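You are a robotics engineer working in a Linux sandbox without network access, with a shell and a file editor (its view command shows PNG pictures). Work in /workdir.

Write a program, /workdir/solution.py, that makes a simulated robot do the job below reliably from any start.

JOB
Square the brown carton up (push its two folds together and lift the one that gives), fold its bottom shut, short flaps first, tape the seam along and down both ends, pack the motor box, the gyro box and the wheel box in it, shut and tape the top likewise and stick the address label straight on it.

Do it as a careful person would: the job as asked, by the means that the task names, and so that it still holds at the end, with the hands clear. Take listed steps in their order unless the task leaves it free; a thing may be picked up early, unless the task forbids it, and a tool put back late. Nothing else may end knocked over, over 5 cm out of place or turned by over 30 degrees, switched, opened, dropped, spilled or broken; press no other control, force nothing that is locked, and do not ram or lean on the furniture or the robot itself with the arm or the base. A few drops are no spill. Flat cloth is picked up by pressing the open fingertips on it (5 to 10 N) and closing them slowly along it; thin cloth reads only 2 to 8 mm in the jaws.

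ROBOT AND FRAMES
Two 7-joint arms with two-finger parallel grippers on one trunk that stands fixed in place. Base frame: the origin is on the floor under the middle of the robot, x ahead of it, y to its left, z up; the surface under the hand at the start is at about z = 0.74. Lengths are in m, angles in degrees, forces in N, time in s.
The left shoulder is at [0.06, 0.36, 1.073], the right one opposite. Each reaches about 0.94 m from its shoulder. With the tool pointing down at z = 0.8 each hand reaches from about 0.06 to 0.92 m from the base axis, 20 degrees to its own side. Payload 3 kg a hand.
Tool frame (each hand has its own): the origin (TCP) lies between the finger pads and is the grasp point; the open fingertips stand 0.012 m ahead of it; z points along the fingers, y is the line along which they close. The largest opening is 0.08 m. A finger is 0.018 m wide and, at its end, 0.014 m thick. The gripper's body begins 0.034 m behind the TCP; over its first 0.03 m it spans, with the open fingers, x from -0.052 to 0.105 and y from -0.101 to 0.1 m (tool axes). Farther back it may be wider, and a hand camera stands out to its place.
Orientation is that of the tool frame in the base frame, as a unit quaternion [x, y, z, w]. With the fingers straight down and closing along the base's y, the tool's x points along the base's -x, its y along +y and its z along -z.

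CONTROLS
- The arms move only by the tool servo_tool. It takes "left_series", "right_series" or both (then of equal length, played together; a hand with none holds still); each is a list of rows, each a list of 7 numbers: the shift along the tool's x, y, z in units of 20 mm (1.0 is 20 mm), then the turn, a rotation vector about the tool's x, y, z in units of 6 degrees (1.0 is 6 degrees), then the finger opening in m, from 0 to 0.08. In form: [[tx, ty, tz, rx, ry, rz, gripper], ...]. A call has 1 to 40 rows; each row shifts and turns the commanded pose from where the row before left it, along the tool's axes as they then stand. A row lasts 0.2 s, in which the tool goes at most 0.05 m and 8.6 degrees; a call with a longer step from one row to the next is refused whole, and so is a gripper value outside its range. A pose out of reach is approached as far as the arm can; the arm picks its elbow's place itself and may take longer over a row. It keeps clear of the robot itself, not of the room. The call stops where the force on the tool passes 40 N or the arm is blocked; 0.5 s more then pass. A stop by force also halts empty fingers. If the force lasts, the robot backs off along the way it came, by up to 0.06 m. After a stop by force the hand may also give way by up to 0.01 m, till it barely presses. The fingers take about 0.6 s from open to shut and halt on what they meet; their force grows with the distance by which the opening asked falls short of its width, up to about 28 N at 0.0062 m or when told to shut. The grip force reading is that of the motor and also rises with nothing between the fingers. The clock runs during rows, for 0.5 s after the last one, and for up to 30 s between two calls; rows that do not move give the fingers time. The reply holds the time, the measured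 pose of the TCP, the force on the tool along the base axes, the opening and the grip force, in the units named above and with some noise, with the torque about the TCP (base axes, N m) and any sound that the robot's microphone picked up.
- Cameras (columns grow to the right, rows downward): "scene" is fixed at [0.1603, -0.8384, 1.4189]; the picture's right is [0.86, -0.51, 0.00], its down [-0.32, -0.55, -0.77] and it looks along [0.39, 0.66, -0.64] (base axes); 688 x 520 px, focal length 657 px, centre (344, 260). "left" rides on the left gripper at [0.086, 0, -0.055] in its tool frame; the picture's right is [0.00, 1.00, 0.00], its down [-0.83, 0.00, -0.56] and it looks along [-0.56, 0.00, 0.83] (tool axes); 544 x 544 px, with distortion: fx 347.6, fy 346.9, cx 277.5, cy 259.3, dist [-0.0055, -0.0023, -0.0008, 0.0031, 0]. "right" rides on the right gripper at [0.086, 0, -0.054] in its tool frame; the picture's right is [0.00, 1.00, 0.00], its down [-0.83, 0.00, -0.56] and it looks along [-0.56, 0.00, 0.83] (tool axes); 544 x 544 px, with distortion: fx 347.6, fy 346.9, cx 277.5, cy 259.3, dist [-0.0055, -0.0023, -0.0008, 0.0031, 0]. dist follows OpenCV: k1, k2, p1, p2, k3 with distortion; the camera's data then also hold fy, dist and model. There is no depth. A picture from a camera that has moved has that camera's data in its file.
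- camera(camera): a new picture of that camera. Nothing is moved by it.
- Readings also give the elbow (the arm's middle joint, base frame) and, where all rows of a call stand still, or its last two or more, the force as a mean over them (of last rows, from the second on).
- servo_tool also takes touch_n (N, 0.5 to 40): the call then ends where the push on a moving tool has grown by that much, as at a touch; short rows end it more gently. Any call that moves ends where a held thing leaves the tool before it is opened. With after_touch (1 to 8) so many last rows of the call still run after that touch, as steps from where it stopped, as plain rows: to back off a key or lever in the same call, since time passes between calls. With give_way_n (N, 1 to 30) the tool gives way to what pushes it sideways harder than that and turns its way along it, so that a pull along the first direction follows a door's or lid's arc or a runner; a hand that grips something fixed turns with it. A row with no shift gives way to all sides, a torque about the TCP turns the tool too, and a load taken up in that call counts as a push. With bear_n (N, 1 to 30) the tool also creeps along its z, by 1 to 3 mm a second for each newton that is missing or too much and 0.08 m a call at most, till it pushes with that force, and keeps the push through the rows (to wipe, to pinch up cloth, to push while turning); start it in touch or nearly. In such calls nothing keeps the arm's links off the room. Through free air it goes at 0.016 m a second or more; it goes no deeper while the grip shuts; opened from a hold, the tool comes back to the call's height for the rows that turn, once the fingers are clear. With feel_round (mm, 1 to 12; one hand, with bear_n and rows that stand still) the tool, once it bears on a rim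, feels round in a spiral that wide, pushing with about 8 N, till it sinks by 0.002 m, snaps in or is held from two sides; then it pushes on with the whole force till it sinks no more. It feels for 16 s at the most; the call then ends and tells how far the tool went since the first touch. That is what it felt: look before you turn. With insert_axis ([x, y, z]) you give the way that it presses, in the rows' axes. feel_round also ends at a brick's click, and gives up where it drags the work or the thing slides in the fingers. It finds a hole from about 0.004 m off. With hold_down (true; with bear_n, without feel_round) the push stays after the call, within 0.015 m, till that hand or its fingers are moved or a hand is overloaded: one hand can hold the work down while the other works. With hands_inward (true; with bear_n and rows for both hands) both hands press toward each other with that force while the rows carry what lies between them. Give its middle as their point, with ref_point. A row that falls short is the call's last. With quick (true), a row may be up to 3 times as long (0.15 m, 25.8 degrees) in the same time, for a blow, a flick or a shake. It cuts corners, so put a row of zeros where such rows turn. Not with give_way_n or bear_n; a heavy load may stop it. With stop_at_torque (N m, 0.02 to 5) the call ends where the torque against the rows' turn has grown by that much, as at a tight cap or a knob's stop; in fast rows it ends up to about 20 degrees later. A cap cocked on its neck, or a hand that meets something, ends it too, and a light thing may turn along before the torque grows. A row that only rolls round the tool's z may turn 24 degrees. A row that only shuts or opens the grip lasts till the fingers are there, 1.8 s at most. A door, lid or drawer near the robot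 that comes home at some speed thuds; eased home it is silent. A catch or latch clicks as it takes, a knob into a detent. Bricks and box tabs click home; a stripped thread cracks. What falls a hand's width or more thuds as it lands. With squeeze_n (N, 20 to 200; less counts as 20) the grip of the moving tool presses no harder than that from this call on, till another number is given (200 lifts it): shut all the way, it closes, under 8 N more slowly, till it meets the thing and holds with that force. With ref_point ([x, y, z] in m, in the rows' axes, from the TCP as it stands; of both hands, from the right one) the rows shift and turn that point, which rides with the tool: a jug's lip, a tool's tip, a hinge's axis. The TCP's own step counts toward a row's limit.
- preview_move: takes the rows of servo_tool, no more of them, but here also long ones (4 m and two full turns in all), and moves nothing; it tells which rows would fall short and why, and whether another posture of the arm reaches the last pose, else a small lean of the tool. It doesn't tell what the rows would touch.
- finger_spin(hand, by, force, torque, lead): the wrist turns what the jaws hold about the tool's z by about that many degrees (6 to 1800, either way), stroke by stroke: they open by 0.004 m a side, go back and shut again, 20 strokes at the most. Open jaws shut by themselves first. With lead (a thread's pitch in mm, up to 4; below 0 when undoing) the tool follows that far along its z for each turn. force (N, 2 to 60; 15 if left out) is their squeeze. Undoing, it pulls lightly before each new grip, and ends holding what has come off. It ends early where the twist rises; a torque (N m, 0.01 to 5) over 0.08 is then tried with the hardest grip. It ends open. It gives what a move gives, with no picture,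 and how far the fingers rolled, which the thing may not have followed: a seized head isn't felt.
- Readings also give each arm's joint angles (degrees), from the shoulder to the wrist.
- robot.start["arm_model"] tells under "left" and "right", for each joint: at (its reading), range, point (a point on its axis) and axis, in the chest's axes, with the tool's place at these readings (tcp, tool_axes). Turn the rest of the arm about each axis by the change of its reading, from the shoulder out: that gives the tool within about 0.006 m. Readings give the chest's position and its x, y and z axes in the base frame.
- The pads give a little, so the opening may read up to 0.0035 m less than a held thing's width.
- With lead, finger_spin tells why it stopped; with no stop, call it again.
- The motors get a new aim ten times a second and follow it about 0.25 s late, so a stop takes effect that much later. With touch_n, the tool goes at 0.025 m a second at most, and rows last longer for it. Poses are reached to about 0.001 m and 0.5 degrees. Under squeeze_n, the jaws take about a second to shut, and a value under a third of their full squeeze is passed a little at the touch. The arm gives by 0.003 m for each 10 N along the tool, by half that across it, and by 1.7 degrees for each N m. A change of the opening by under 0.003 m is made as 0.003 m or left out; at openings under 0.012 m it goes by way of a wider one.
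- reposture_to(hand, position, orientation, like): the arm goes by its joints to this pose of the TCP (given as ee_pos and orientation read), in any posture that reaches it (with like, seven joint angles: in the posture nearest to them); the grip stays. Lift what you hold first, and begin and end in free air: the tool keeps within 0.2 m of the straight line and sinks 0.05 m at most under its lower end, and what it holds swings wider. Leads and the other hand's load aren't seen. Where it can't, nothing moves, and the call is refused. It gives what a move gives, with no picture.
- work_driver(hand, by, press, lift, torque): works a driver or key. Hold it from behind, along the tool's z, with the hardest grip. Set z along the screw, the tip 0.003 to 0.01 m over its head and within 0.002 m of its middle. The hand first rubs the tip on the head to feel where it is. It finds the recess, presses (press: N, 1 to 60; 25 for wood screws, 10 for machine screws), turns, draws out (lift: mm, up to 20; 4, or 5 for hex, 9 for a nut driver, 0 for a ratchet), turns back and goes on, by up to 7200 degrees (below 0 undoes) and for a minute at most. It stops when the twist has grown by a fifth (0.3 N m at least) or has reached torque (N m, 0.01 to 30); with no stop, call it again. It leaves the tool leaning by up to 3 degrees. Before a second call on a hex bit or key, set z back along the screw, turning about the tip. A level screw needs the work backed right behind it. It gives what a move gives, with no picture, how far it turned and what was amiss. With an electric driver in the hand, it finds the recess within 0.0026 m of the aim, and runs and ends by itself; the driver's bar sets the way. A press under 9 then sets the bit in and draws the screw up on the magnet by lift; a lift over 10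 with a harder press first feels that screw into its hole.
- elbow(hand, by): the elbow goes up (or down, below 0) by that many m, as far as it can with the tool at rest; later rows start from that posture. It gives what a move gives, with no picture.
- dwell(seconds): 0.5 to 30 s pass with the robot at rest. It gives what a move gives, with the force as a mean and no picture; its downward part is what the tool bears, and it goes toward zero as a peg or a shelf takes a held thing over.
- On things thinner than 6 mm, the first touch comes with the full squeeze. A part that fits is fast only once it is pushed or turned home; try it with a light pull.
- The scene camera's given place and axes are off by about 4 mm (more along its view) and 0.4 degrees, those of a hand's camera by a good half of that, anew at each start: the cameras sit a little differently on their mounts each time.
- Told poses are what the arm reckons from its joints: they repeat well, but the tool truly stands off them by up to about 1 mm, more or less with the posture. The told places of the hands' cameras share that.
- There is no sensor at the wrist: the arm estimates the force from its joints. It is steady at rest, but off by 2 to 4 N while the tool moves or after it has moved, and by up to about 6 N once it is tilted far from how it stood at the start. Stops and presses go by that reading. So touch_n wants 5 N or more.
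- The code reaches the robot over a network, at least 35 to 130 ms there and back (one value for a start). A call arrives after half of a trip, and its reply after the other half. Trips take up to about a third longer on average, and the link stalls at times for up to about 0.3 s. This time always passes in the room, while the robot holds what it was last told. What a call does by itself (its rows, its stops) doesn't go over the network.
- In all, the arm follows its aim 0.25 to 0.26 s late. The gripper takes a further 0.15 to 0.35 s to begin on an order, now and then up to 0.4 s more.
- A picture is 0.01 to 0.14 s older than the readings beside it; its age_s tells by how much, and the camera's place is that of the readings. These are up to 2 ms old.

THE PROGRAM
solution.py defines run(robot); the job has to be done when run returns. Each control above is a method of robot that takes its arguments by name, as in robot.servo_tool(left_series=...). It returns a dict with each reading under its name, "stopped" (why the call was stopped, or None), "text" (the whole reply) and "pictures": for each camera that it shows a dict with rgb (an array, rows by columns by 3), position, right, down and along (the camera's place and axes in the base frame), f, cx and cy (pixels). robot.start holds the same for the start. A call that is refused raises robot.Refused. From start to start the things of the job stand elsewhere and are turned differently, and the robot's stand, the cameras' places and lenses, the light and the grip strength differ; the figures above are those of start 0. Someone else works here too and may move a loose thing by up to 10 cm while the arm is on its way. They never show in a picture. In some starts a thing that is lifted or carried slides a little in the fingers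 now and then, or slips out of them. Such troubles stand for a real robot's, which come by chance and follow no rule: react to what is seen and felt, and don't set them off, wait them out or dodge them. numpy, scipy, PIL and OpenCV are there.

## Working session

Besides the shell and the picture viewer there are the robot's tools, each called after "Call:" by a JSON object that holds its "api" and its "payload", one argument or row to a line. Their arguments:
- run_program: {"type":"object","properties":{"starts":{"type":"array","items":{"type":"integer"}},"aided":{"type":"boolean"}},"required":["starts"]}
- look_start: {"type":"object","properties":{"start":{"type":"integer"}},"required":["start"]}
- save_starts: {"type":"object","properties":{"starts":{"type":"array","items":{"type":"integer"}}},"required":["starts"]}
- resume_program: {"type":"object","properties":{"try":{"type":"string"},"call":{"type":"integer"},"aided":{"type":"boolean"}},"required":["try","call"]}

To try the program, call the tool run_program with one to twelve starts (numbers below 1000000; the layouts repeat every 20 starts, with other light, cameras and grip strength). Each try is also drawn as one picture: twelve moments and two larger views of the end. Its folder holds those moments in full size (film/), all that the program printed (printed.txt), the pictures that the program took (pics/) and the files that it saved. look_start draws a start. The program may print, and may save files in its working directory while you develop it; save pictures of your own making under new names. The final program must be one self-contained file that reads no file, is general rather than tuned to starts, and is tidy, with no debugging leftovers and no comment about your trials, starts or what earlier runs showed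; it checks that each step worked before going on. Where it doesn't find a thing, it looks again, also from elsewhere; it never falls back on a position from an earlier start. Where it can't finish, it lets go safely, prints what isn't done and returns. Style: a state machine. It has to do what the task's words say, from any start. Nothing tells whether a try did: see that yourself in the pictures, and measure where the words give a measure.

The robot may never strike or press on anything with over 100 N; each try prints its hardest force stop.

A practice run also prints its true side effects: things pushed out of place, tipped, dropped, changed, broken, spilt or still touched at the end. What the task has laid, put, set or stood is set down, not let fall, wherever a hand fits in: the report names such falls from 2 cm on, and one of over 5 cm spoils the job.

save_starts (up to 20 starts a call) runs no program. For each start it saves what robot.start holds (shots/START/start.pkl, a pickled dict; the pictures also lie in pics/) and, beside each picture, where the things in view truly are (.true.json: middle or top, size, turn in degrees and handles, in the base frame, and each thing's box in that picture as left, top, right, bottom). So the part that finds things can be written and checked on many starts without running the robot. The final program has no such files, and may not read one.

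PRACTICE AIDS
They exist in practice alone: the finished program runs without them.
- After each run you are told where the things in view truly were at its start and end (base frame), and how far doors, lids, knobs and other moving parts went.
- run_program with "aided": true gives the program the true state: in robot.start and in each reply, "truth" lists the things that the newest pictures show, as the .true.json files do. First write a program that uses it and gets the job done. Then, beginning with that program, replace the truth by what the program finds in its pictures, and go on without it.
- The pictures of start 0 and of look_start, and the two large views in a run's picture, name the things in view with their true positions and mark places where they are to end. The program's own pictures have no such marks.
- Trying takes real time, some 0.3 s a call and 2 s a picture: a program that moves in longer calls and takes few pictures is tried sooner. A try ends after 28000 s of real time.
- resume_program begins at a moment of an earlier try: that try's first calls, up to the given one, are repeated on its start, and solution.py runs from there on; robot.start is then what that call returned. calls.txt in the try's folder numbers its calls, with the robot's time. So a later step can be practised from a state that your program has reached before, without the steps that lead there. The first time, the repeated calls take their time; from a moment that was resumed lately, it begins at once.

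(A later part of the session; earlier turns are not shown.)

View /workdir/tmp/m.png

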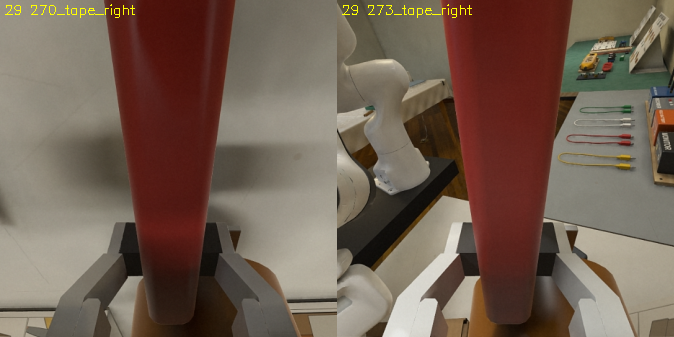

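```bash
cd /workdir && wc -l src/* dev/*.py dev/*.sh && cat src/a_base.py src/b_arms.py src/c_moves.py
```

```text
   144 src/a_base.py
   168 src/b_arms.py
   200 src/c_moves.py
   321 src/d_eyes.py
   266 src/e_room.py
   485 src/f_job.py
   120 dev/base1.py
    15 dev/ctruth.py
    10 dev/data.py
    17 dev/dry.py
    21 dev/e1.py
    70 dev/e10.py
    90 dev/e11.py
   114 dev/e12.py
   136 dev/e13.py
   138 dev/e14.py
   132 dev/e15.py
    21 dev/e16.py
    28 dev/e2.py
    32 dev/e3.py
    29 dev/e4.py
    22 dev/e5.py
    38 dev/e6.py
    23 dev/e7.py
    13 dev/e8.py
    17 dev/e9.py
    36 dev/env.py
     0 dev/extra.py
    74 dev/harness.py
    56 dev/kin.py
     9 dev/lay.py
   145 dev/lib0.py
    14 dev/maps.py
    14 dev/mont.py
    12 dev/scene.py
     8 dev/show.py
    46 dev/truth.py
    39 dev/vis.py
    25 dev/x1.py
    40 dev/x2.py
    42 dev/x3.py
    20 dev/x4.py
    15 dev/x5.py
     3 dev/build.sh
     3 dev/from.sh
     5 dev/last.sh
     3 dev/logs.sh
     3 dev/tails.sh
  3282 total
"""Square, shut, tape, pack, close and label a carton with two arms."""

import math
from typing import NamedTuple

import cv2
import numpy as np
from scipy.optimize import least_squares, minimize
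from scipy.spatial.transform import Rotation

# ---------------------------------------------------------------- geometry

X, Y, Z = np.eye(3)
ORIGIN = np.zeros(3)


def vec(*values):
    return np.array(values, float)


def unit(v):
    return v / np.linalg.norm(v)


def sin(degrees):
    return math.sin(math.radians(degrees))


def cos(degrees):
    return math.cos(math.radians(degrees))


def wrap(degrees, period=360):
    """The equal angle nearest to zero."""
    return (degrees + period / 2) % period - period / 2


def heading(v):
    return math.degrees(math.atan2(v[1], v[0]))


def span(start, stop, step):
    """Values after start, up to stop, at most step apart."""
    count = max(1, math.ceil(abs(stop - start) / step - 1e-9))
    return np.linspace(start, stop, count + 1)[1:]


def turned(axis, degrees):
    return cv2.Rodrigues(axis * math.radians(degrees))[0]


def axes(z, x):
    """The orientation with that z axis and its x axis nearest to x."""
    z = unit(z)
    x = unit(x - z * (x @ z))
    return np.column_stack([x, np.cross(z, x), z])


class Pose(NamedTuple):
    p: np.ndarray
    R: np.ndarray

    def __call__(self, points):
        return self.p + np.asarray(points) @ self.R.T

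    def __matmul__(self, other):
        return Pose(self(other.p), self.R @ other.R)

    def inverse(self):
        return Pose(-self.p @ self.R, self.R.T)

    def shifted(self, shift):
        return Pose(self.p + shift, self.R)

    def blend(self, other, share):
        turn = Rotation.from_matrix(self.R.T @ other.R).as_rotvec()
        return Pose(self.p + share * (other.p - self.p), self.R @ cv2.Rodrigues(share * turn)[0])

    def angle_to(self, other):
        return math.degrees(math.acos(np.clip((np.trace(self.R.T @ other.R) - 1) / 2, -1, 1)))

    @property
    def yaw(self):
        return heading(self.R[:, 0])


def place(x, y, z, yaw=0.0):
    return Pose(vec(x, y, z), turned(Z, yaw))


def twist(axis, degrees):
    return Pose(ORIGIN, turned(axis, degrees))


def circle(radius, count=48):
    return np.array([vec(radius * cos(angle), radius * sin(angle), 0) for angle in np.arange(count) * 360 / count])


def put(own, point, R):
    """The pose with orientation R whose own point lies at point."""
    return Pose(point - R @ own, R)


# ---------------------------------------------------------------- the things

TABLE = 0.74

# The carton's frame lies in the middle of its walls, x along the seam, z toward the end in work.
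LENGTH, WIDTH = 0.095, 0.0675  # half of the inside
BOARD = 0.0035
FLAP = 0.067
SHORT_HINGE, LONG_HINGE, LID = 0.0415, 0.0455, 0.0465
ON_SIDE, ON_FLAPS, ON_BOTTOM = TABLE + 0.071, TABLE + 0.113, TABLE + LID  # heights of that middle
FLAT_LENGTH, FLAT_WIDTH = LENGTH + WIDTH, 0.1115

BOXES = {"motor box": vec(0.068, 0.048, 0.036), "gyro box": vec(0.060, 0.042, 0.026),
         "wheel box": vec(0.086, 0.045, 0.030)}

# The gun's frame lies where its handle is gripped, x toward the roller, y toward the roll.
GUN_HEIGHT = TABLE + 0.029
ROLLER = vec(0.194, -0.033, 0)
ROLL, ROLL_RADIUS = vec(0.0875, 0.0265, 0), 0.055
TAIL = 0.052  # of tape down each end

LEAFLET_LEAN = 36


class Trouble(Exception):
    """A step did not go as it should."""


class OutOfReach(Trouble):
    """A hand fell short of a pose."""

    def __str__(self):
        return f"the {self.args[0]} hand fell short"


class Unseen(Trouble):
    """A thing was not found in the pictures."""

    def __str__(self):
        return f"the {self.args[0]} was not found"


# ---------------------------------------------------------------- the arms

HANDS = LEFT, RIGHT = "left", "right"
SIDE = {LEFT: 1, RIGHT: -1}
SHOULDER = {hand: vec(0.06, 0.36 * SIDE[hand], 1.073) for hand in HANDS}
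DOWN = axes(-Z, -X)
WRIST_MIDDLE = -45
CLEAR_HEIGHT = 1.04
PARK = {LEFT: Pose(vec(0.44, 0.24, 1.08), DOWN), RIGHT: Pose(vec(0.46, -0.42, 1.08), DOWN)}
PARK_JOINTS = {LEFT: [18, -25, 0, 145, 0, 60, 18], RIGHT: [-9, -24, 0, 144, 0, 60, -9]}
ELBOW_OUT = [-38, 36, 58, 96, -15, 80, -78]  # of the right arm, so that the left hand can work beside its forearm
WRIST_ACROSS = [45, 0, 0, 140, 115, 30, -135]  # of the left arm, so that its hand can point to the right


def lean_and_spin(R):
    """Splits an orientation into a lean from the vertical and a spin from DOWN."""
    axis = np.cross(-Z, R[:, 2])
    size = np.linalg.norm(axis)
    lean = axis / size * math.atan2(size, -R[2, 2]) if size > 1e-9 else ORIGIN
    return lean, heading(-cv2.Rodrigues(-lean)[0] @ R[:, 0])


def wrist_angle(hand, pose, near=WRIST_MIDDLE):
    """About what the last joint reads at that pose, and the spin that goes with it."""
    bearing = heading(pose.p - SHOULDER[hand])
    angle = near + wrap(SIDE[hand] * (lean_and_spin(pose.R)[1] - bearing) - near)
    return angle, bearing + SIDE[hand] * angle


def within_reach(hand, pose):
    """That pose, drawn in or out if the arm would be stretched or folded up."""
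    arm = pose(-0.23 * Z) - SHOULDER[hand]
    out, limits = math.hypot(*arm[:2]), np.sqrt(np.maximum(vec(0.3, 0.76) ** 2 - arm[2] ** 2, 0))
    return pose.shifted((np.clip(out, *limits) - out) * unit(arm * (X + Y)))


class Arms:
    """Moves the hands through poses given in the base frame."""

    def __init__(self, robot):
        self.robot = robot
        self.reading = robot.start
        self.aim = {hand: self.pose(hand) for hand in HANDS}
        self.opening = {hand: float(np.clip(self.gap(hand), 0, 0.08)) for hand in HANDS}
        self.heard = ""

    def pose(self, hand):
        turn = Rotation.from_quat(self.reading[hand + "_orientation"])
        return Pose(vec(*self.reading[hand + "_ee_pos"]), turn.as_matrix())

    def gap(self, hand):
        return self.reading[hand + "_finger_gap"]

    def force(self, hand):
        return vec(*self.reading[hand + "_ft_force"])

    def squeeze(self):
        """By how much a thing between the hands keeps them farther apart than they were told to be."""
        return np.linalg.norm(self.pose(LEFT).p - self.pose(RIGHT).p) - np.linalg.norm(self.aim[LEFT].p - self.aim[RIGHT].p)

    def take(self, reading):
        self.reading = reading
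        self.heard += " ".join(str(value) for key, value in reading.items() if "heard" in key)

    def dwell(self, seconds):
        self.take(self.robot.dwell(seconds=seconds))

    def settle(self, hands=HANDS):
        """Takes the measured poses for the commanded ones."""
        for hand in hands:
            self.aim[hand] = self.pose(hand)

    def rows(self, hand, poses):
        rows, last = [], self.aim[hand]
        for pose in poses:
            step = last.inverse() @ pose
            turn = Rotation.from_matrix(step.R).as_rotvec(degrees=True)
            rows.append([*map(float, step.p / 0.02), *map(float, turn / 6), self.opening[hand]])
            last = pose
        return rows

    def play(self, paths, **options):
        """One row for each pose. Tells whether a touch that was asked for ended it."""
        count = len(next(iter(paths.values())))
        for first in range(0, count, 40):
            part = {hand: path[first:first + 40] for hand, path in paths.items()}
            series = {hand + "_series": self.rows(hand, path) for hand, path in part.items()}
            self.take(self.robot.servo_tool(**series, **options))
            self.aim.update({hand: path[-1] for hand, path in part.items()})
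            stopped = self.reading["stopped"]
            if stopped and "touch_n" in options and "changed by" in stopped:
                self.settle(paths)
                return True
            if stopped:
                self.settle()
                raise Trouble("a move was stopped: " + stopped.split(";")[0].split(" (the")[0])
            for hand in paths:
                if hand + " hand out of reach" in self.reading["text"]:
                    self.settle(paths)
                    raise OutOfReach(hand)
        return False

    def move(self, ways, opening=None, step=0.04, turn=8, **options):
        """Straight lines from pose to pose; with two hands, their poses are reached together."""
        if opening is not None:
            self.opening.update({hand: float(opening) for hand in ways})
        paths = {hand: [] for hand in ways}
        now = {hand: self.aim[hand] for hand in ways}
        for goals in zip(*ways.values()):
            goals = dict(zip(ways, goals))
            size = max(max(np.linalg.norm(goal.p - now[hand].p) / step, goal.angle_to(now[hand]) / turn)
                       for hand, goal in goals.items())
            for hand, goal in goals.items():
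                paths[hand] += [now[hand].blend(goal, share) for share in span(0, 1, 1 / max(size, 1))]
            now = goals
        return self.play(paths, **options)

    def shift(self, hands, by, **options):
        return self.move({hand: [self.aim[hand].shifted(by)] for hand in hands}, **options)

    def grip(self, hand, opening, **options):
        self.move({hand: [self.aim[hand]]}, opening=opening, **options)

    def flight(self, hand, goal, height):
        """Up, over and down, turning the way that the wrist allows."""
        start = self.aim[hand]
        spins = (wrist_angle(hand, start, self.reading[hand + "_joint angles"][6])[1],
                 wrist_angle(hand, goal)[1])
        leans = lean_and_spin(start.R)[0], lean_and_spin(goal.R)[0]
        ends = [pose.shifted(Z * max(0, height - pose.p[2])) for pose in (start, goal)]
        size = max(np.linalg.norm(ends[1].p - ends[0].p) / 0.045,
                   math.hypot(spins[1] - spins[0], math.degrees(np.linalg.norm(leans[1] - leans[0]))) / 7.5)
        over = [Pose(ends[0].p + share * (ends[1].p - ends[0].p),
                     cv2.Rodrigues(leans[0] + share * (leans[1] - leans[0]))[0]
                     @ turned(Z, spins[0] + share * (spins[1] - spins[0])) @ DOWN)
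                for share in span(0, 1, 1 / max(size, 1))]
        return [ends[0]], over, [goal]

    def fly(self, goals, opening, height):
        ways = {hand: [] for hand in goals}
        for legs in zip(*(self.flight(hand, goal, height) for hand, goal in goals.items())):
            count = max(map(len, legs))
            for hand, leg in zip(goals, legs):
                ways[hand] += leg + leg[-1:] * (count - len(leg))
        self.move(ways, opening=opening, step=0.048, turn=8.4)

    def travel(self, goals, opening=None, height=CLEAR_HEIGHT):
        """Takes hands through free air, above that height; an arm that runs into a joint's end starts anew from its park."""
        try:
            self.fly(goals, opening, height)
        except OutOfReach as short:
            hand, = short.args
            self.reposture(hand, PARK[hand], PARK_JOINTS[hand])
            self.fly(goals, opening, height)

    def reposture(self, hand, pose, joints):
        """Takes a hand to that pose, with the arm's joints about at those angles."""
        self.take(self.robot.reposture_to(hand=hand, position=pose.p.tolist(), like=joints,
                                          orientation=Rotation.from_matrix(pose.R).as_quat().tolist()))
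        self.aim[hand] = pose

    def park(self, hands=HANDS):
        """Takes the hands out of the way, and elbows that have wandered back to their usual places."""
        self.travel({hand: PARK[hand] for hand in hands})
        for hand in hands:
            if np.abs(vec(*self.reading[hand + "_joint angles"]) - PARK_JOINTS[hand]).max() > 15:
                self.reposture(hand, PARK[hand], PARK_JOINTS[hand])

# ---------------------------------------------------------------- where the hands go
# Each function gives hand poses in the frame of the thing that is worked on.

NEAR_EDGE, FAR_EDGE = vec(0.009, 0, 0.012), vec(-0.009, 0, 0.012)  # of the fingertips, as from the camera
GUN_GRIP = Pose(ORIGIN, np.diag([-1.0, 1, -1]))
CLAMP_OPENING, HOLD_OPENING, SHORT_OPENING = 0.03, 0.042, 0.055
GRASP_SLACK = 0.02  # by which the jaws are wider than a box
FAR_LEAN = 15  # of the gun at the carton's far end


def leaning(push, degrees, camera):
    """Fingers down and tipped toward push; camera tells the side on which the camera rides."""
    return axes(push * sin(degrees) - Z * cos(degrees), camera)


def at(frame, beats):
    """Turns a list of {hand: pose in that frame} into {hand: list of poses in the base frame}."""
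    return {hand: [frame @ beat[hand] for beat in beats] for hand in beats[0]}


def backstop(rise=0.0):
    """The left fingertips behind the flat carton's left fold."""
    return put(FAR_EDGE, vec(-FLAT_LENGTH - 0.0075, 0, rise), leaning(X, 5, -X))


def at_fold(x, z):
    """The right fingertips at the flat carton's right fold."""
    return put(NEAR_EDGE, vec(x, 0, z), leaning(-X, 20, -X))


def at_both_folds():
    return {LEFT: backstop(0.007), RIGHT: at_fold(FLAT_LENGTH + 0.01, 0.0082)}


def opening_arc(angle):
    """Where the right fold is led while the walls stand at that angle, and how the backstop rises.

    Past the ride angle the left wall leans on the left hand's body, and the carton slides away from it.
    """
    ride, arm = 49.7, 0.0625
    leaned = np.clip(angle, ride, 98)
    x = 0.138 + 2 * WIDTH * (cos(angle) - 1) + np.interp(angle, (10, 30), (0, 0.008)) + arm * (cos(ride) - cos(leaned))
    z = 0.0082 + 2 * WIDTH * (sin(angle) - 0.035) - np.interp(angle, (50, 60), (0, 0.002))
    return x, z, arm * (sin(leaned) - sin(ride))


def tube_hold(gap, rise=0.0):
    """Both hands from above on the end walls of the squared tube, which lies with its top flaps toward y.

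    They are rolled, so that the two fingertips of each bear at different heights and keep the walls upright.
    """
    reach = LENGTH + BOARD + gap
    return {LEFT: put(FAR_EDGE, vec(-reach, 0, 0.044 + rise), turned(X, 20) @ leaning(X, 22, -X)),
            RIGHT: put(NEAR_EDGE, vec(reach, 0, 0.044 + rise), turned(X, -20) @ leaning(-X, 22, -X))}


def tube_clamp(gap):
    """Both hands from the sides on the tube's end walls, rolled so that they can tip it a quarter turn."""
    down = Y * sin(55) - Z * cos(55)
    return {hand: put(NEAR_EDGE, vec(0, -0.018, 0.038) - inward * (LENGTH + BOARD + gap),
                      axes(inward * cos(18) + down * sin(18), inward))
            for hand, inward in ((LEFT, X), (RIGHT, -X))}


def flap_pinch(rise=0.0):
    """The right hand astride the upright right long flap."""
    return Pose(vec(0, -WIDTH - BOARD / 2, LONG_HINGE + FLAP - 0.016 + rise), DOWN)



def on_short_flaps(inside, height):
    """Each hand astride an end wall, its inner fingertip that far inside and above the hinge."""
    beat = {}
    for hand, inward in ((LEFT, X), (RIGHT, -X)):
        R = leaning(inward, 18, SIDE[hand] * Y) @ turned(Y, -18)
        finger = vec(0, math.copysign(SHORT_OPENING / 2, R[:, 1] @ inward), 0.012)
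        beat[hand] = put(finger, inward * (inside - LENGTH) + Z * (SHORT_HINGE + height), R)
    return beat


def on_long_flaps(angle, rise=0.0):
    """The fingertips on the outside of the long flaps, folded in by that angle."""
    beat = {}
    for hand in HANDS:
        inward = -SIDE[hand] * Y
        R = leaning(inward, 22, -inward)
        along, face = inward * sin(angle) + Z * cos(angle), Z * sin(angle) - inward * cos(angle)
        reach = FLAP * along + 0.019 * R[:, 2] if angle < -22 else 0.048 * along
        point = -inward * WIDTH + Z * (LONG_HINGE + rise) + reach + BOARD * face - SIDE[hand] * 0.02 * X
        beat[hand] = put(FAR_EDGE, point, R)
    return beat


def in_long_flaps(angle, rise=0.0):
    """The fingertips on the inside of the long flaps, folded in by that angle."""
    beat = {}
    for hand in HANDS:
        inward = -SIDE[hand] * Y
        point = (-inward * WIDTH + Z * (LONG_HINGE + rise) - SIDE[hand] * 0.02 * X
                 + 0.05 * (inward * sin(angle) + Z * cos(angle)))
        beat[hand] = put(NEAR_EDGE, point, leaning(inward, 20, -inward))
    return beat


def on_both_short_flaps(rise):
    """The left fingertips on both short flaps, out of the right long flap's sweep."""
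    return put(NEAR_EDGE, vec(0, 0.04, SHORT_HINGE + rise), leaning(-Y, 12, Y))


def box_grip(size, rise=0.0):
    """A hand on the box's upper rim, a little toward the end at which its camera rides."""
    return Pose(vec(-0.014, 0, size[2] / 2 + 0.003 + rise), DOWN)


def in_carton(end, height):
    """A hand between the short flaps, toward that end (1 is far, -1 near), its camera toward the other."""
    return Pose(vec(0.029 * end, 0, height), axes(-Z, -end * X))


def across_seam(rise):
    """The left fingertips on both long flaps, near the robot's end, the wrist away from the right arm."""
    push = vec(cos(50), -sin(50), 0)
    return put(NEAR_EDGE, vec(-0.06, 0, LID + rise), leaning(push, 30, -push))


def beside_seam(rise):
    """The left fingertips on the left edge of the lid, out of the gun's way."""
    return put(NEAR_EDGE, vec(-0.01, 0.058, LID + rise), leaning(-Y, 30, Y))


def gun_at(x, z, lean):
    """The gun with its roller there, running toward the robot, its handle leaning back by that angle."""
    nose, roll = -Z * cos(lean) - X * sin(lean), X * cos(lean) - Z * sin(lean)
    return put(ROLLER, vec(x, 0, z), np.column_stack([nose, roll, np.cross(nose, roll)]))


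def gun_way(*stations):
    """Poses of the gun through stations of (x, z, lean), close enough to keep the roller on its line."""
    poses = []
    for start, stop in zip(stations, stations[1:]):
        start, stop = vec(*start), vec(*stop)
        size = max(math.hypot(*(stop - start)[:2]) / 0.007, abs(stop[2] - start[2]) / 3, 1)
        poses += [gun_at(*(start + share * (stop - start))) for share in span(0, 1, 1 / size)]
    return poses


def side_clamp(lean, gap):
    """Both hands on the long walls of the carton standing upright, leaning from above by that angle.

    With a lean below 0 they lean from below, and the fingertips' other edge bears.
    """
    beat = {}
    for hand in HANDS:
        inward = -SIDE[hand] * Y
        R = axes(inward * cos(lean) - Z * sin(lean), Z)
        edge, height = (NEAR_EDGE, 0.022) if lean >= 0 else (FAR_EDGE, 0.004)
        beat[hand] = put(edge, height * Z - inward * (WIDTH + BOARD + gap), R)
    return beat


CAMERA = Pose(vec(0.086, 0, -0.055), Rotation.from_matrix(
    np.column_stack([Y, vec(-0.828, 0, -0.561), vec(-0.561, 0, 0.828)])).as_matrix())


def viewpoint(target, bearing, elevation, distance):
    """The hand whose camera sees the target from that bearing, clear of its own fingers."""
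    back = vec(cos(bearing), sin(bearing), 0)
    eye = target + distance * (back * cos(elevation) + Z * sin(elevation))
    along = -back * cos(elevation - 8) - Z * sin(elevation - 8)
    return Pose(eye, axes(along, np.cross(back, Z))) @ CAMERA.inverse()



def on_label(x, z, pitch):
    """The left hand holding the label by the end from which the frame's x runs."""
    return Pose(vec(x, 0, z), axes(X * cos(pitch) - Z * sin(pitch), Y))


def label_press(x, z, lean=0):
    """The right fingertips side by side on the label, leaning away from the left hand."""
    return put(NEAR_EDGE if lean else 0.012 * Z, vec(x, 0, z), leaning(-X, lean, X))


def above(point, attempt=0):
    """A viewpoint over that point of the table; each further attempt looks from elsewhere."""
    bearing, elevation = ((180, 76), (150, 68), (210, 68))[attempt % 3]
    return viewpoint(vec(np.clip(point[0], 0.42, 0.7), point[1], TABLE), bearing, elevation, 0.42)


def around(pose, attempt=0):
    """Viewpoints for both hands, across opposite corners of the carton."""
    bearing = 65 + wrap(pose.yaw - 15, 90) + (0, -18, 18)[attempt % 3]
    return {hand: viewpoint(pose.p, bearing - 180 * (hand == RIGHT), 48, 0.33 + 0.03 * (attempt > 0)) for hand in HANDS}


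def facing_ends(pose, attempt=0):
    """Viewpoints from which the left hand sees the carton's lid and far end, the right hand its lid and near end."""
    bearing = pose.yaw + (36, 28, 44)[attempt % 3]
    return {hand: viewpoint(pose.p, bearing - 180 * (hand == RIGHT), 42, 0.37) for hand in HANDS}
```

```bash
cd /workdir && cat src/d_eyes.py
```

```text
# ---------------------------------------------------------------- seeing

def ramp(value, low, high):
    """0 at low, 1 at high."""
    return np.clip((value - low) / (high - low), 0, 1)


def corners(low, high):
    return np.stack(np.meshgrid(*zip(low, high)), -1).reshape(-1, 3)


def closed(image, size):
    return cv2.morphologyEx(image, cv2.MORPH_CLOSE, cv2.getStructuringElement(cv2.MORPH_ELLIPSE, (size, size)))


# How well a pixel's redness, yellowness and brightness suit a colour.
COLOURS = {
    "card": lambda r, y, b: ramp(r, 0.04, 0.11) * ramp(y, 0.07, 0.15) * ramp(r, 0.5, 0.42) * np.maximum(ramp(y, 0.52, 0.44), ramp(b, -0.8, -0.65)),
    "red": lambda r, y, b: ramp(r - np.maximum(y, 0), 0.15, 0.3),
    "motor box": lambda r, y, b: ramp(-r - y, 0.15, 0.27),
    "gyro box": lambda r, y, b: ramp(y - r, 0.12, 0.28) * ramp(r, -0.02, -0.1),
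    "wheel box": lambda r, y, b: np.maximum(ramp(r, 0.42, 0.5), ramp(r - y / 2, 0.09, 0.15)) * ramp(y, -0.02, 0.03),
    "dark": lambda r, y, b: ramp(b, -0.4, -0.6) * ramp(np.abs(r + 0.04), 0.16, 0.1) * ramp(np.abs(y + 0.05), 0.2, 0.13),
    "white": lambda r, y, b: ramp(b, -0.55, -0.35) * ramp(np.hypot(r, y), 0.2, 0.1),
    "tape": lambda r, y, b: ramp(r, 0.24, 0.3),
}


class View:
    """A hand camera's picture, with its colours taken relative to the white table."""

    def __init__(self, picture, hand, opening):
        self.hand = hand
        self.eye = Pose(vec(*picture["position"]), np.column_stack([picture[axis] for axis in ("right", "down", "along")]))
        self.focal, self.centre = vec(picture["f"], picture.get("fy", picture["f"])), vec(picture["cx"], picture["cy"])
        self.dist = vec(*picture.get("dist", [0] * 5))
        rgb = np.asarray(picture["rgb"], np.float32)
        self.rgb = rgb
        light = np.log(cv2.GaussianBlur(rgb, (0, 0), 0.8) + 8)
        red, yellow, bright = light[..., 0] - light[..., 1], light[..., 1] - light[..., 2], light[..., 1]
        pale = (np.abs(red - 0.05) < 0.14) & (np.abs(yellow - 0.1) < 0.17) & (bright > np.percentile(bright, 97) - 0.5)
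        white = pale & (rgb.max(2) < 250)
        if white.sum() < 2000:
            white = bright >= np.percentile(bright, 90)
        self.red, self.yellow = red - np.median(red[white]), yellow - np.median(yellow[white])
        self.bright = bright - np.median(bright[pale | white])
        self.free = np.ones(bright.shape, np.uint8)
        finger = corners((-0.013, opening / 2 - 0.003, -0.034), (0.014, opening / 2 + 0.03, 0.016))
        for part in (finger, finger * vec(1, -1, 1), corners((-0.02, -0.1, -0.04), (0.023, 0.1, -0.033))):
            cv2.fillConvexPoly(self.free, cv2.convexHull(self.pixels(hand(part)).astype(np.int32)), 0)
        self.maps = {}

    def correct(self, mount_error):
        self.eye = Pose(self.eye(mount_error), self.eye.R)
        return self

    def votes(self, colour):
        """1 where that colour shows, -1 where it doesn't, 0 behind the fingers."""
        if colour not in self.maps:
            match = COLOURS[colour](self.red, self.yellow, self.bright).astype(np.float32)
            if colour in BOXES:
                match = closed(match, 2 * int(3.2 / (self.eye.p[2] - TABLE)) + 1)
            self.maps[colour] = (2 * match - 1) * self.free
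        return self.maps[colour]

    def pixels(self, points):
        local = (points - self.eye.p) @ self.eye.R
        xy = local[..., :2] / np.maximum(local[..., 2:], 0.01)
        k1, k2, p1, p2, _ = self.dist
        r2 = np.minimum((xy ** 2).sum(-1, keepdims=True), 2)
        tangential = vec(p2, p1)
        return (xy * (1 + k1 * r2 + k2 * r2 ** 2 + 2 * (xy @ tangential)[..., None]) + r2 * tangential) * self.focal + self.centre

    def sample(self, image, points):
        """The image's values at those points; nan where they aren't seen."""
        pixels = self.pixels(points).astype(np.float32)
        rows = pixels.reshape(-1, pixels.shape[-2], 2)
        image = np.where(self.free, image, np.float32("nan"))
        return cv2.remap(image, rows, None, cv2.INTER_LINEAR, borderValue=math.nan).reshape(pixels.shape[:-1])

    def count(self, colour, parts):
        """The sum of the votes within the outline of those convex parts, and the outline's area."""
        outlines = [self.pixels(part) for part in parts]
        points, size = np.vstack(outlines), self.free.shape[::-1]
        low, high = (np.clip(corner, 0, size).astype(int) for corner in (points.min(0), points.max(0) + 2))
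        if (high <= low).any():
            return 0.0, 0
        mask = np.zeros((high - low)[::-1], np.uint8)
        for outline in outlines:
            cv2.fillConvexPoly(mask, cv2.convexHull((16 * (outline - low)).astype(np.int32)), 1, shift=4)
        area = cv2.countNonZero(mask)
        return cv2.mean(self.votes(colour)[low[1]:high[1], low[0]:high[0]], mask)[0] * area, area


PADS = np.array([[0.002, -0.0445, 0.0004], [0.002, 0.0445, 0.0004]])  # the middles of the dark pads, with the jaws wide open


def find_mount_error(views):
    """How far a camera sits from its told place, in its own axes, by where its views show the pads."""
    view, brightest = views[0], np.max([view.bright for view in views], 0)
    pads, seen = view.hand(PADS), []
    for corner in np.maximum(view.pixels(pads).astype(int) - 75, 0):
        window = brightest[corner[1]:corner[1] + 150, corner[0]:corner[0] + 150]
        dark = cv2.morphologyEx((window < np.percentile(window, 8) + 0.5).astype(np.uint8), cv2.MORPH_OPEN, np.ones((7, 7)))
        _, _, stats, middles = cv2.connectedComponentsWithStats(dark)
        seen.append(corner + middles[1 + stats[1:, cv2.CC_STAT_AREA].argmax()])
    error = least_squares(lambda shift: (view.pixels(pads - view.eye.R @ shift) - seen).ravel(), ORIGIN, x_scale=0.001).x
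    return error if np.linalg.norm(error) < 0.012 else ORIGIN


def mosaic(views, image, xs, ys, z):
    """Each view's image on a level plane: rows along x, columns along y."""
    points = np.stack(np.meshgrid(xs, ys, [z], indexing="ij"), -1)[:, :, 0]
    return np.array([view.sample(image(view), points) for view in views])


def mean_seen(images):
    seen = np.isfinite(images)
    return np.where(seen, images, 0).sum(0) / np.maximum(seen.sum(0), 1)


def spots(views, colour, z, radius, xs, ys, count=3):
    """Where, within those ranges, most of a disc at that height has the colour."""
    step = 0.004
    xs, ys = np.arange(*xs, step), np.arange(*ys, step)
    image = mean_seen(mosaic(views, lambda view: view.votes(colour) + 1, xs, ys, z)).astype(np.float32)
    size = 2 * round(radius / step) + 1
    image = cv2.filter2D(image, -1, cv2.getStructuringElement(cv2.MORPH_ELLIPSE, (size, size)).astype(np.float32), borderType=cv2.BORDER_CONSTANT)
    found, least = [], image.max() / 2
    while len(found) < count and image.max() > least:
        i, j = np.unravel_index(image.argmax(), image.shape)
        found.append(vec(xs[i], ys[j], 0))
        cv2.circle(image, (int(j), int(i)), size, 0, -1)
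    return found


def agreement(views, layers):
    """The votes for a model, given as layers of (colour, weight, convex parts), and the most that there could be."""
    counts = [(weight * votes, max(weight, 0) * area) for colour, weight, parts in layers for view in views
              for votes, area in [view.count(colour, parts)]]
    return np.sum(counts, 0)


def fit(views, model, guesses, steps):
    """The model's values that suit the views best, and how well they do (1 at best)."""
    loss = lambda values: -agreement(views, model(*values))[0]
    values = vec(*min(guesses, key=loss))
    for scale in (1, 0.4, 0.12):
        simplex = values + scale * np.vstack([np.zeros(len(values)), np.diag(steps)])
        values = minimize(loss, values, method="Nelder-Mead", options=dict(initial_simplex=simplex, maxfev=22 * len(values))).x
    votes, most = agreement(views, model(*values))
    return values, votes / max(most, 1)


class Shape(NamedTuple):
    """How a rigid thing looks, in its own frame."""
    name: str
    height: float  # of its frame
    layers: list
    mark: np.ndarray  # the middle of a patch in the first layer's colour
    radius: float  # of that patch
    least: float  # agreement by which it counts as found
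    period: int = 360


LABEL = corners((-0.045, -0.03, 0), (0.045, 0.03, 0))
LABEL_ON_FEEDER = place(-0.038, 0, 0)

FLAT = Shape("carton", TABLE, [("card", 1, [corners((-FLAT_LENGTH, -FLAT_WIDTH, 0.002), (FLAT_LENGTH, FLAT_WIDTH, 0.009))])],
             0.01 * Z, 0.12, 0.7, 180)
GUN = Shape("tape gun", GUN_HEIGHT,
            [("red", 1, [corners((-0.101, -0.011, -0.012), (0.025, 0.011, 0.014)), ROLL + circle(0.037, 24) + 0.029 * Z])],
            ROLL + 0.029 * Z, 0.037, 0.5)
FEEDER = Shape("label feeder", TABLE + 0.075,
               [("dark", 1, [corners((-0.059, -0.06, -0.075), (0.059, 0.06, 0)), LABEL_ON_FEEDER(LABEL)]),
                ("dark", -2, [LABEL_ON_FEEDER(LABEL)])], -0.025 * Z, 0.06, 0.4)


def box_shape(name, floor=TABLE):
    half = BOXES[name] / 2
    return Shape(name, floor + half[2], [(name, 1, [corners(-half, half)])], half * Z, 0.03, 0.15, 180)


def fit_shape(views, shape, marks, yaws):
    """The pose of the thing, whose mark is near one of those points."""
    def pose(x, y, yaw):
        return put(shape.mark, vec(x, y, shape.height + shape.mark[2]), turned(Z, wrap(yaw)))

    def model(*values):
        frame = pose(*values)
        return [(colour, weight, [frame(part) for part in parts]) for colour, weight, parts in shape.layers]

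    fits = [fit(views, model, [(*mark[:2], yaw) for yaw in yaws], (0.012, 0.012, 8)) for mark in marks]
    values, quality = max(fits, key=lambda fitted: agreement(views, model(*fitted[0]))[0], default=(ORIGIN, 0))
    QUAL[shape.name] = quality
    if quality < shape.least:
        raise Unseen(shape.name)
    return pose(*values)
QUAL={}


def find(views, shape, xs, ys):
    """The pose of the thing, wherever within those ranges it is."""
    marks = spots(views, shape.layers[0][0], shape.height + shape.mark[2], shape.radius, xs, ys)
    return fit_shape(views, shape, marks, range(0, shape.period, 6))


def find_near(views, shape, pose, within=0.13):
    x, y, _ = pose(shape.mark)
    return find(views, shape, (x - within, x + within), (y - within, y + within))


def find_again(views, shape, pose):
    """The pose of the thing from close by; it has to be about where it was."""
    found = fit_shape(views, shape, [pose(shape.mark)], [pose.yaw])
    if np.linalg.norm((found.p - pose.p)[:2]) > 0.012 or found.angle_to(pose) > 10:
        raise Trouble(f"the {shape.name} has moved")
    return found


WORK_X, WORK_Y = (0.2, 0.9), (-0.55, 0.15)


def find_flat(views):
    """The flat carton, its x toward the fold that is farther from the slits in its upper layer."""
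    flat = find(views, FLAT, WORK_X, WORK_Y)

    def slit(pose):
        points = np.stack(np.meshgrid(np.linspace(-0.04, -0.021, 20), np.r_[-0.1:-0.055:10j, 0.055:0.1:10j], [0.01]), -1)[:, :, 0]
        profiles = np.array([view.sample(view.bright, pose(points)) for view in views])
        return mean_seen((profiles.max(2) - profiles.min(2)).ravel())

    QUAL['slit']=sorted(float(slit(p)) for p in (flat, flat @ twist(Z, 180)))
    return max((flat, flat @ twist(Z, 180)), key=slit) @ place(-0.003, 0, 0)


def find_table(views):
    """The x of the table's front edge and the y of its left edge."""
    def edge(values, profile):
        rise = cv2.filter2D(profile, -1, np.sign(np.arange(-3.0, 4))[:, None], borderType=cv2.BORDER_REPLICATE)
        if rise.max() < 1:
            raise Unseen("table's edge")
        return values[rise.argmax()]

    image = lambda xs, ys: mean_seen(mosaic(views, lambda view: (view.votes("white") + 1) / 2, xs, ys, TABLE))
    xs, ys = np.arange(0.2, 0.55, 0.003), np.arange(0.38, 0, -0.003)
    front = edge(xs, np.percentile(image(xs, np.arange(-0.45, 0.1, 0.01)), 80, axis=1))
    return front, edge(ys, np.percentile(image(front + np.arange(0.01, 0.15, 0.005), ys), 70, axis=0))


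def find_leaflet(views, front):
    """The line of shadow at the foot of the leaflet that stands behind the work; its x runs across that line."""
    xs, ys = np.arange(0.36, 0.6, 0.002), np.arange(-0.12, 0.12, 0.008)
    points = np.stack(np.meshgrid(xs, ys, [0], indexing="ij"), -1)[:, :, 0]
    frames, strength = [place(front, -0.2, TABLE, yaw) for yaw in np.arange(-14, 14.1, 0.7)], []
    for frame in frames:
        bright = np.array([view.sample(view.bright, frame(points)) for view in views])
        beside = np.minimum(np.roll(bright, 9, 1), np.roll(bright, -3, 1))
        strength.append(np.median(mean_seen(np.clip(beside - bright, 0, 0.2) * (beside > -0.5)), 1))
    strength = np.array(strength)[:, 9:-3]
    QUAL['leaf']=strength.max(0)
    strong = np.flatnonzero(strength.max(0) > max(0.03, 0.6 * strength.max()))
    if not strong.size:
        raise Unseen("leaflet")
    nearest = strength[:, :strong[0] + 6]
    row, column = np.unravel_index(nearest.argmax(), nearest.shape)
    return frames[row] @ place(xs[9 + column], 0, 0)


FLAPS = {"far": X, "near": -X, "left": Y, "right": -Y}  # each with the way that its wall faces


def carton_shape(depth, shear, flaps):
    """The body, down to that depth, and the flaps, folded in by those angles."""
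    half = vec(LENGTH + BOARD, WIDTH + BOARD, 0)
    parts = [corners(-half - depth * Z, half + LONG_HINGE * Z)]
    for outward, angle in zip(FLAPS.values(), flaps):
        hinge = outward * half + Z * (SHORT_HINGE if outward[0] else LONG_HINGE)
        tip = hinge + FLAP * (Z * cos(angle) - outward * sin(angle))
        side = np.cross(Z, outward) * half
        parts.append(np.array([hinge - side, hinge + side, tip - 0.96 * side, tip + 0.96 * side]))
    return [part + np.outer(part[:, 1], X) * sin(shear) for part in parts]


def find_tube(views, guess):
    """The squared carton lying on its side, and by how much its end walls lean."""
    def model(x, y, yaw, shear):
        frame = place(x, y, ON_SIDE, yaw) @ twist(X, 90)
        return [("card", 1, [frame(part) for part in carton_shape(FLAT_WIDTH, shear, [0] * 4)])]

    starts = [guess.p, *spots(views, "card", ON_SIDE, 0.1, WORK_X, WORK_Y, 1)]
    (x, y, yaw, shear), quality = fit(views, model, [(*start[:2], guess.yaw + by, 0) for start in starts for by in range(-90, 90, 10)], (0.01, 0.01, 5, 8))
    QUAL['tube'] = quality
    if quality < 0.8:
        raise Unseen("carton")
    return place(x, y, ON_SIDE, TIP_YAW + wrap(yaw - TIP_YAW, 180)), shear


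def find_carton(views, guess, flaps):
    """The upright carton and its flaps' angles. An angle that hardly shows in the outline stays as expected."""
    z, angles = guess.p[2], dict(flaps)

    def model(x, y, yaw, shear=0, **changed):
        parts = carton_shape(z - TABLE, shear, {**angles, **changed}.values())
        return [("card", 1, [place(x, y, z, yaw)(part) for part in parts])]

    def merit(flap, angle):
        return agreement(views, model(*values, **{flap: angle}))[0] - 2500 * min((angle - flaps[flap]) ** 2 / 1600, 1)

    starts = [guess.p, *spots(views, "card", z, 0.08, WORK_X, WORK_Y, 1)]
    guesses = [(*start[:2], guess.yaw + by, 0) for start in starts for by in range(-90, 90, 10)]
    values, _ = fit(views, model, guesses, (0.01, 0.01, 5, 3))
    for steps in (range(-160, 161, 10), range(-8, 9, 2)):
        for flap, angle in angles.items():
            angles[flap] = max((angle + by for by in steps if -90 <= angle + by <= 90), key=lambda trial: merit(flap, trial))
        values, quality = fit(views, model, [values], (0.004, 0.004, 2, 3))
    QUAL['carton'] = quality; QUAL['shear']=values[3]
    if quality < 0.55:
        raise Unseen("carton")
    return place(*values[:2], z, values[2]), angles
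```

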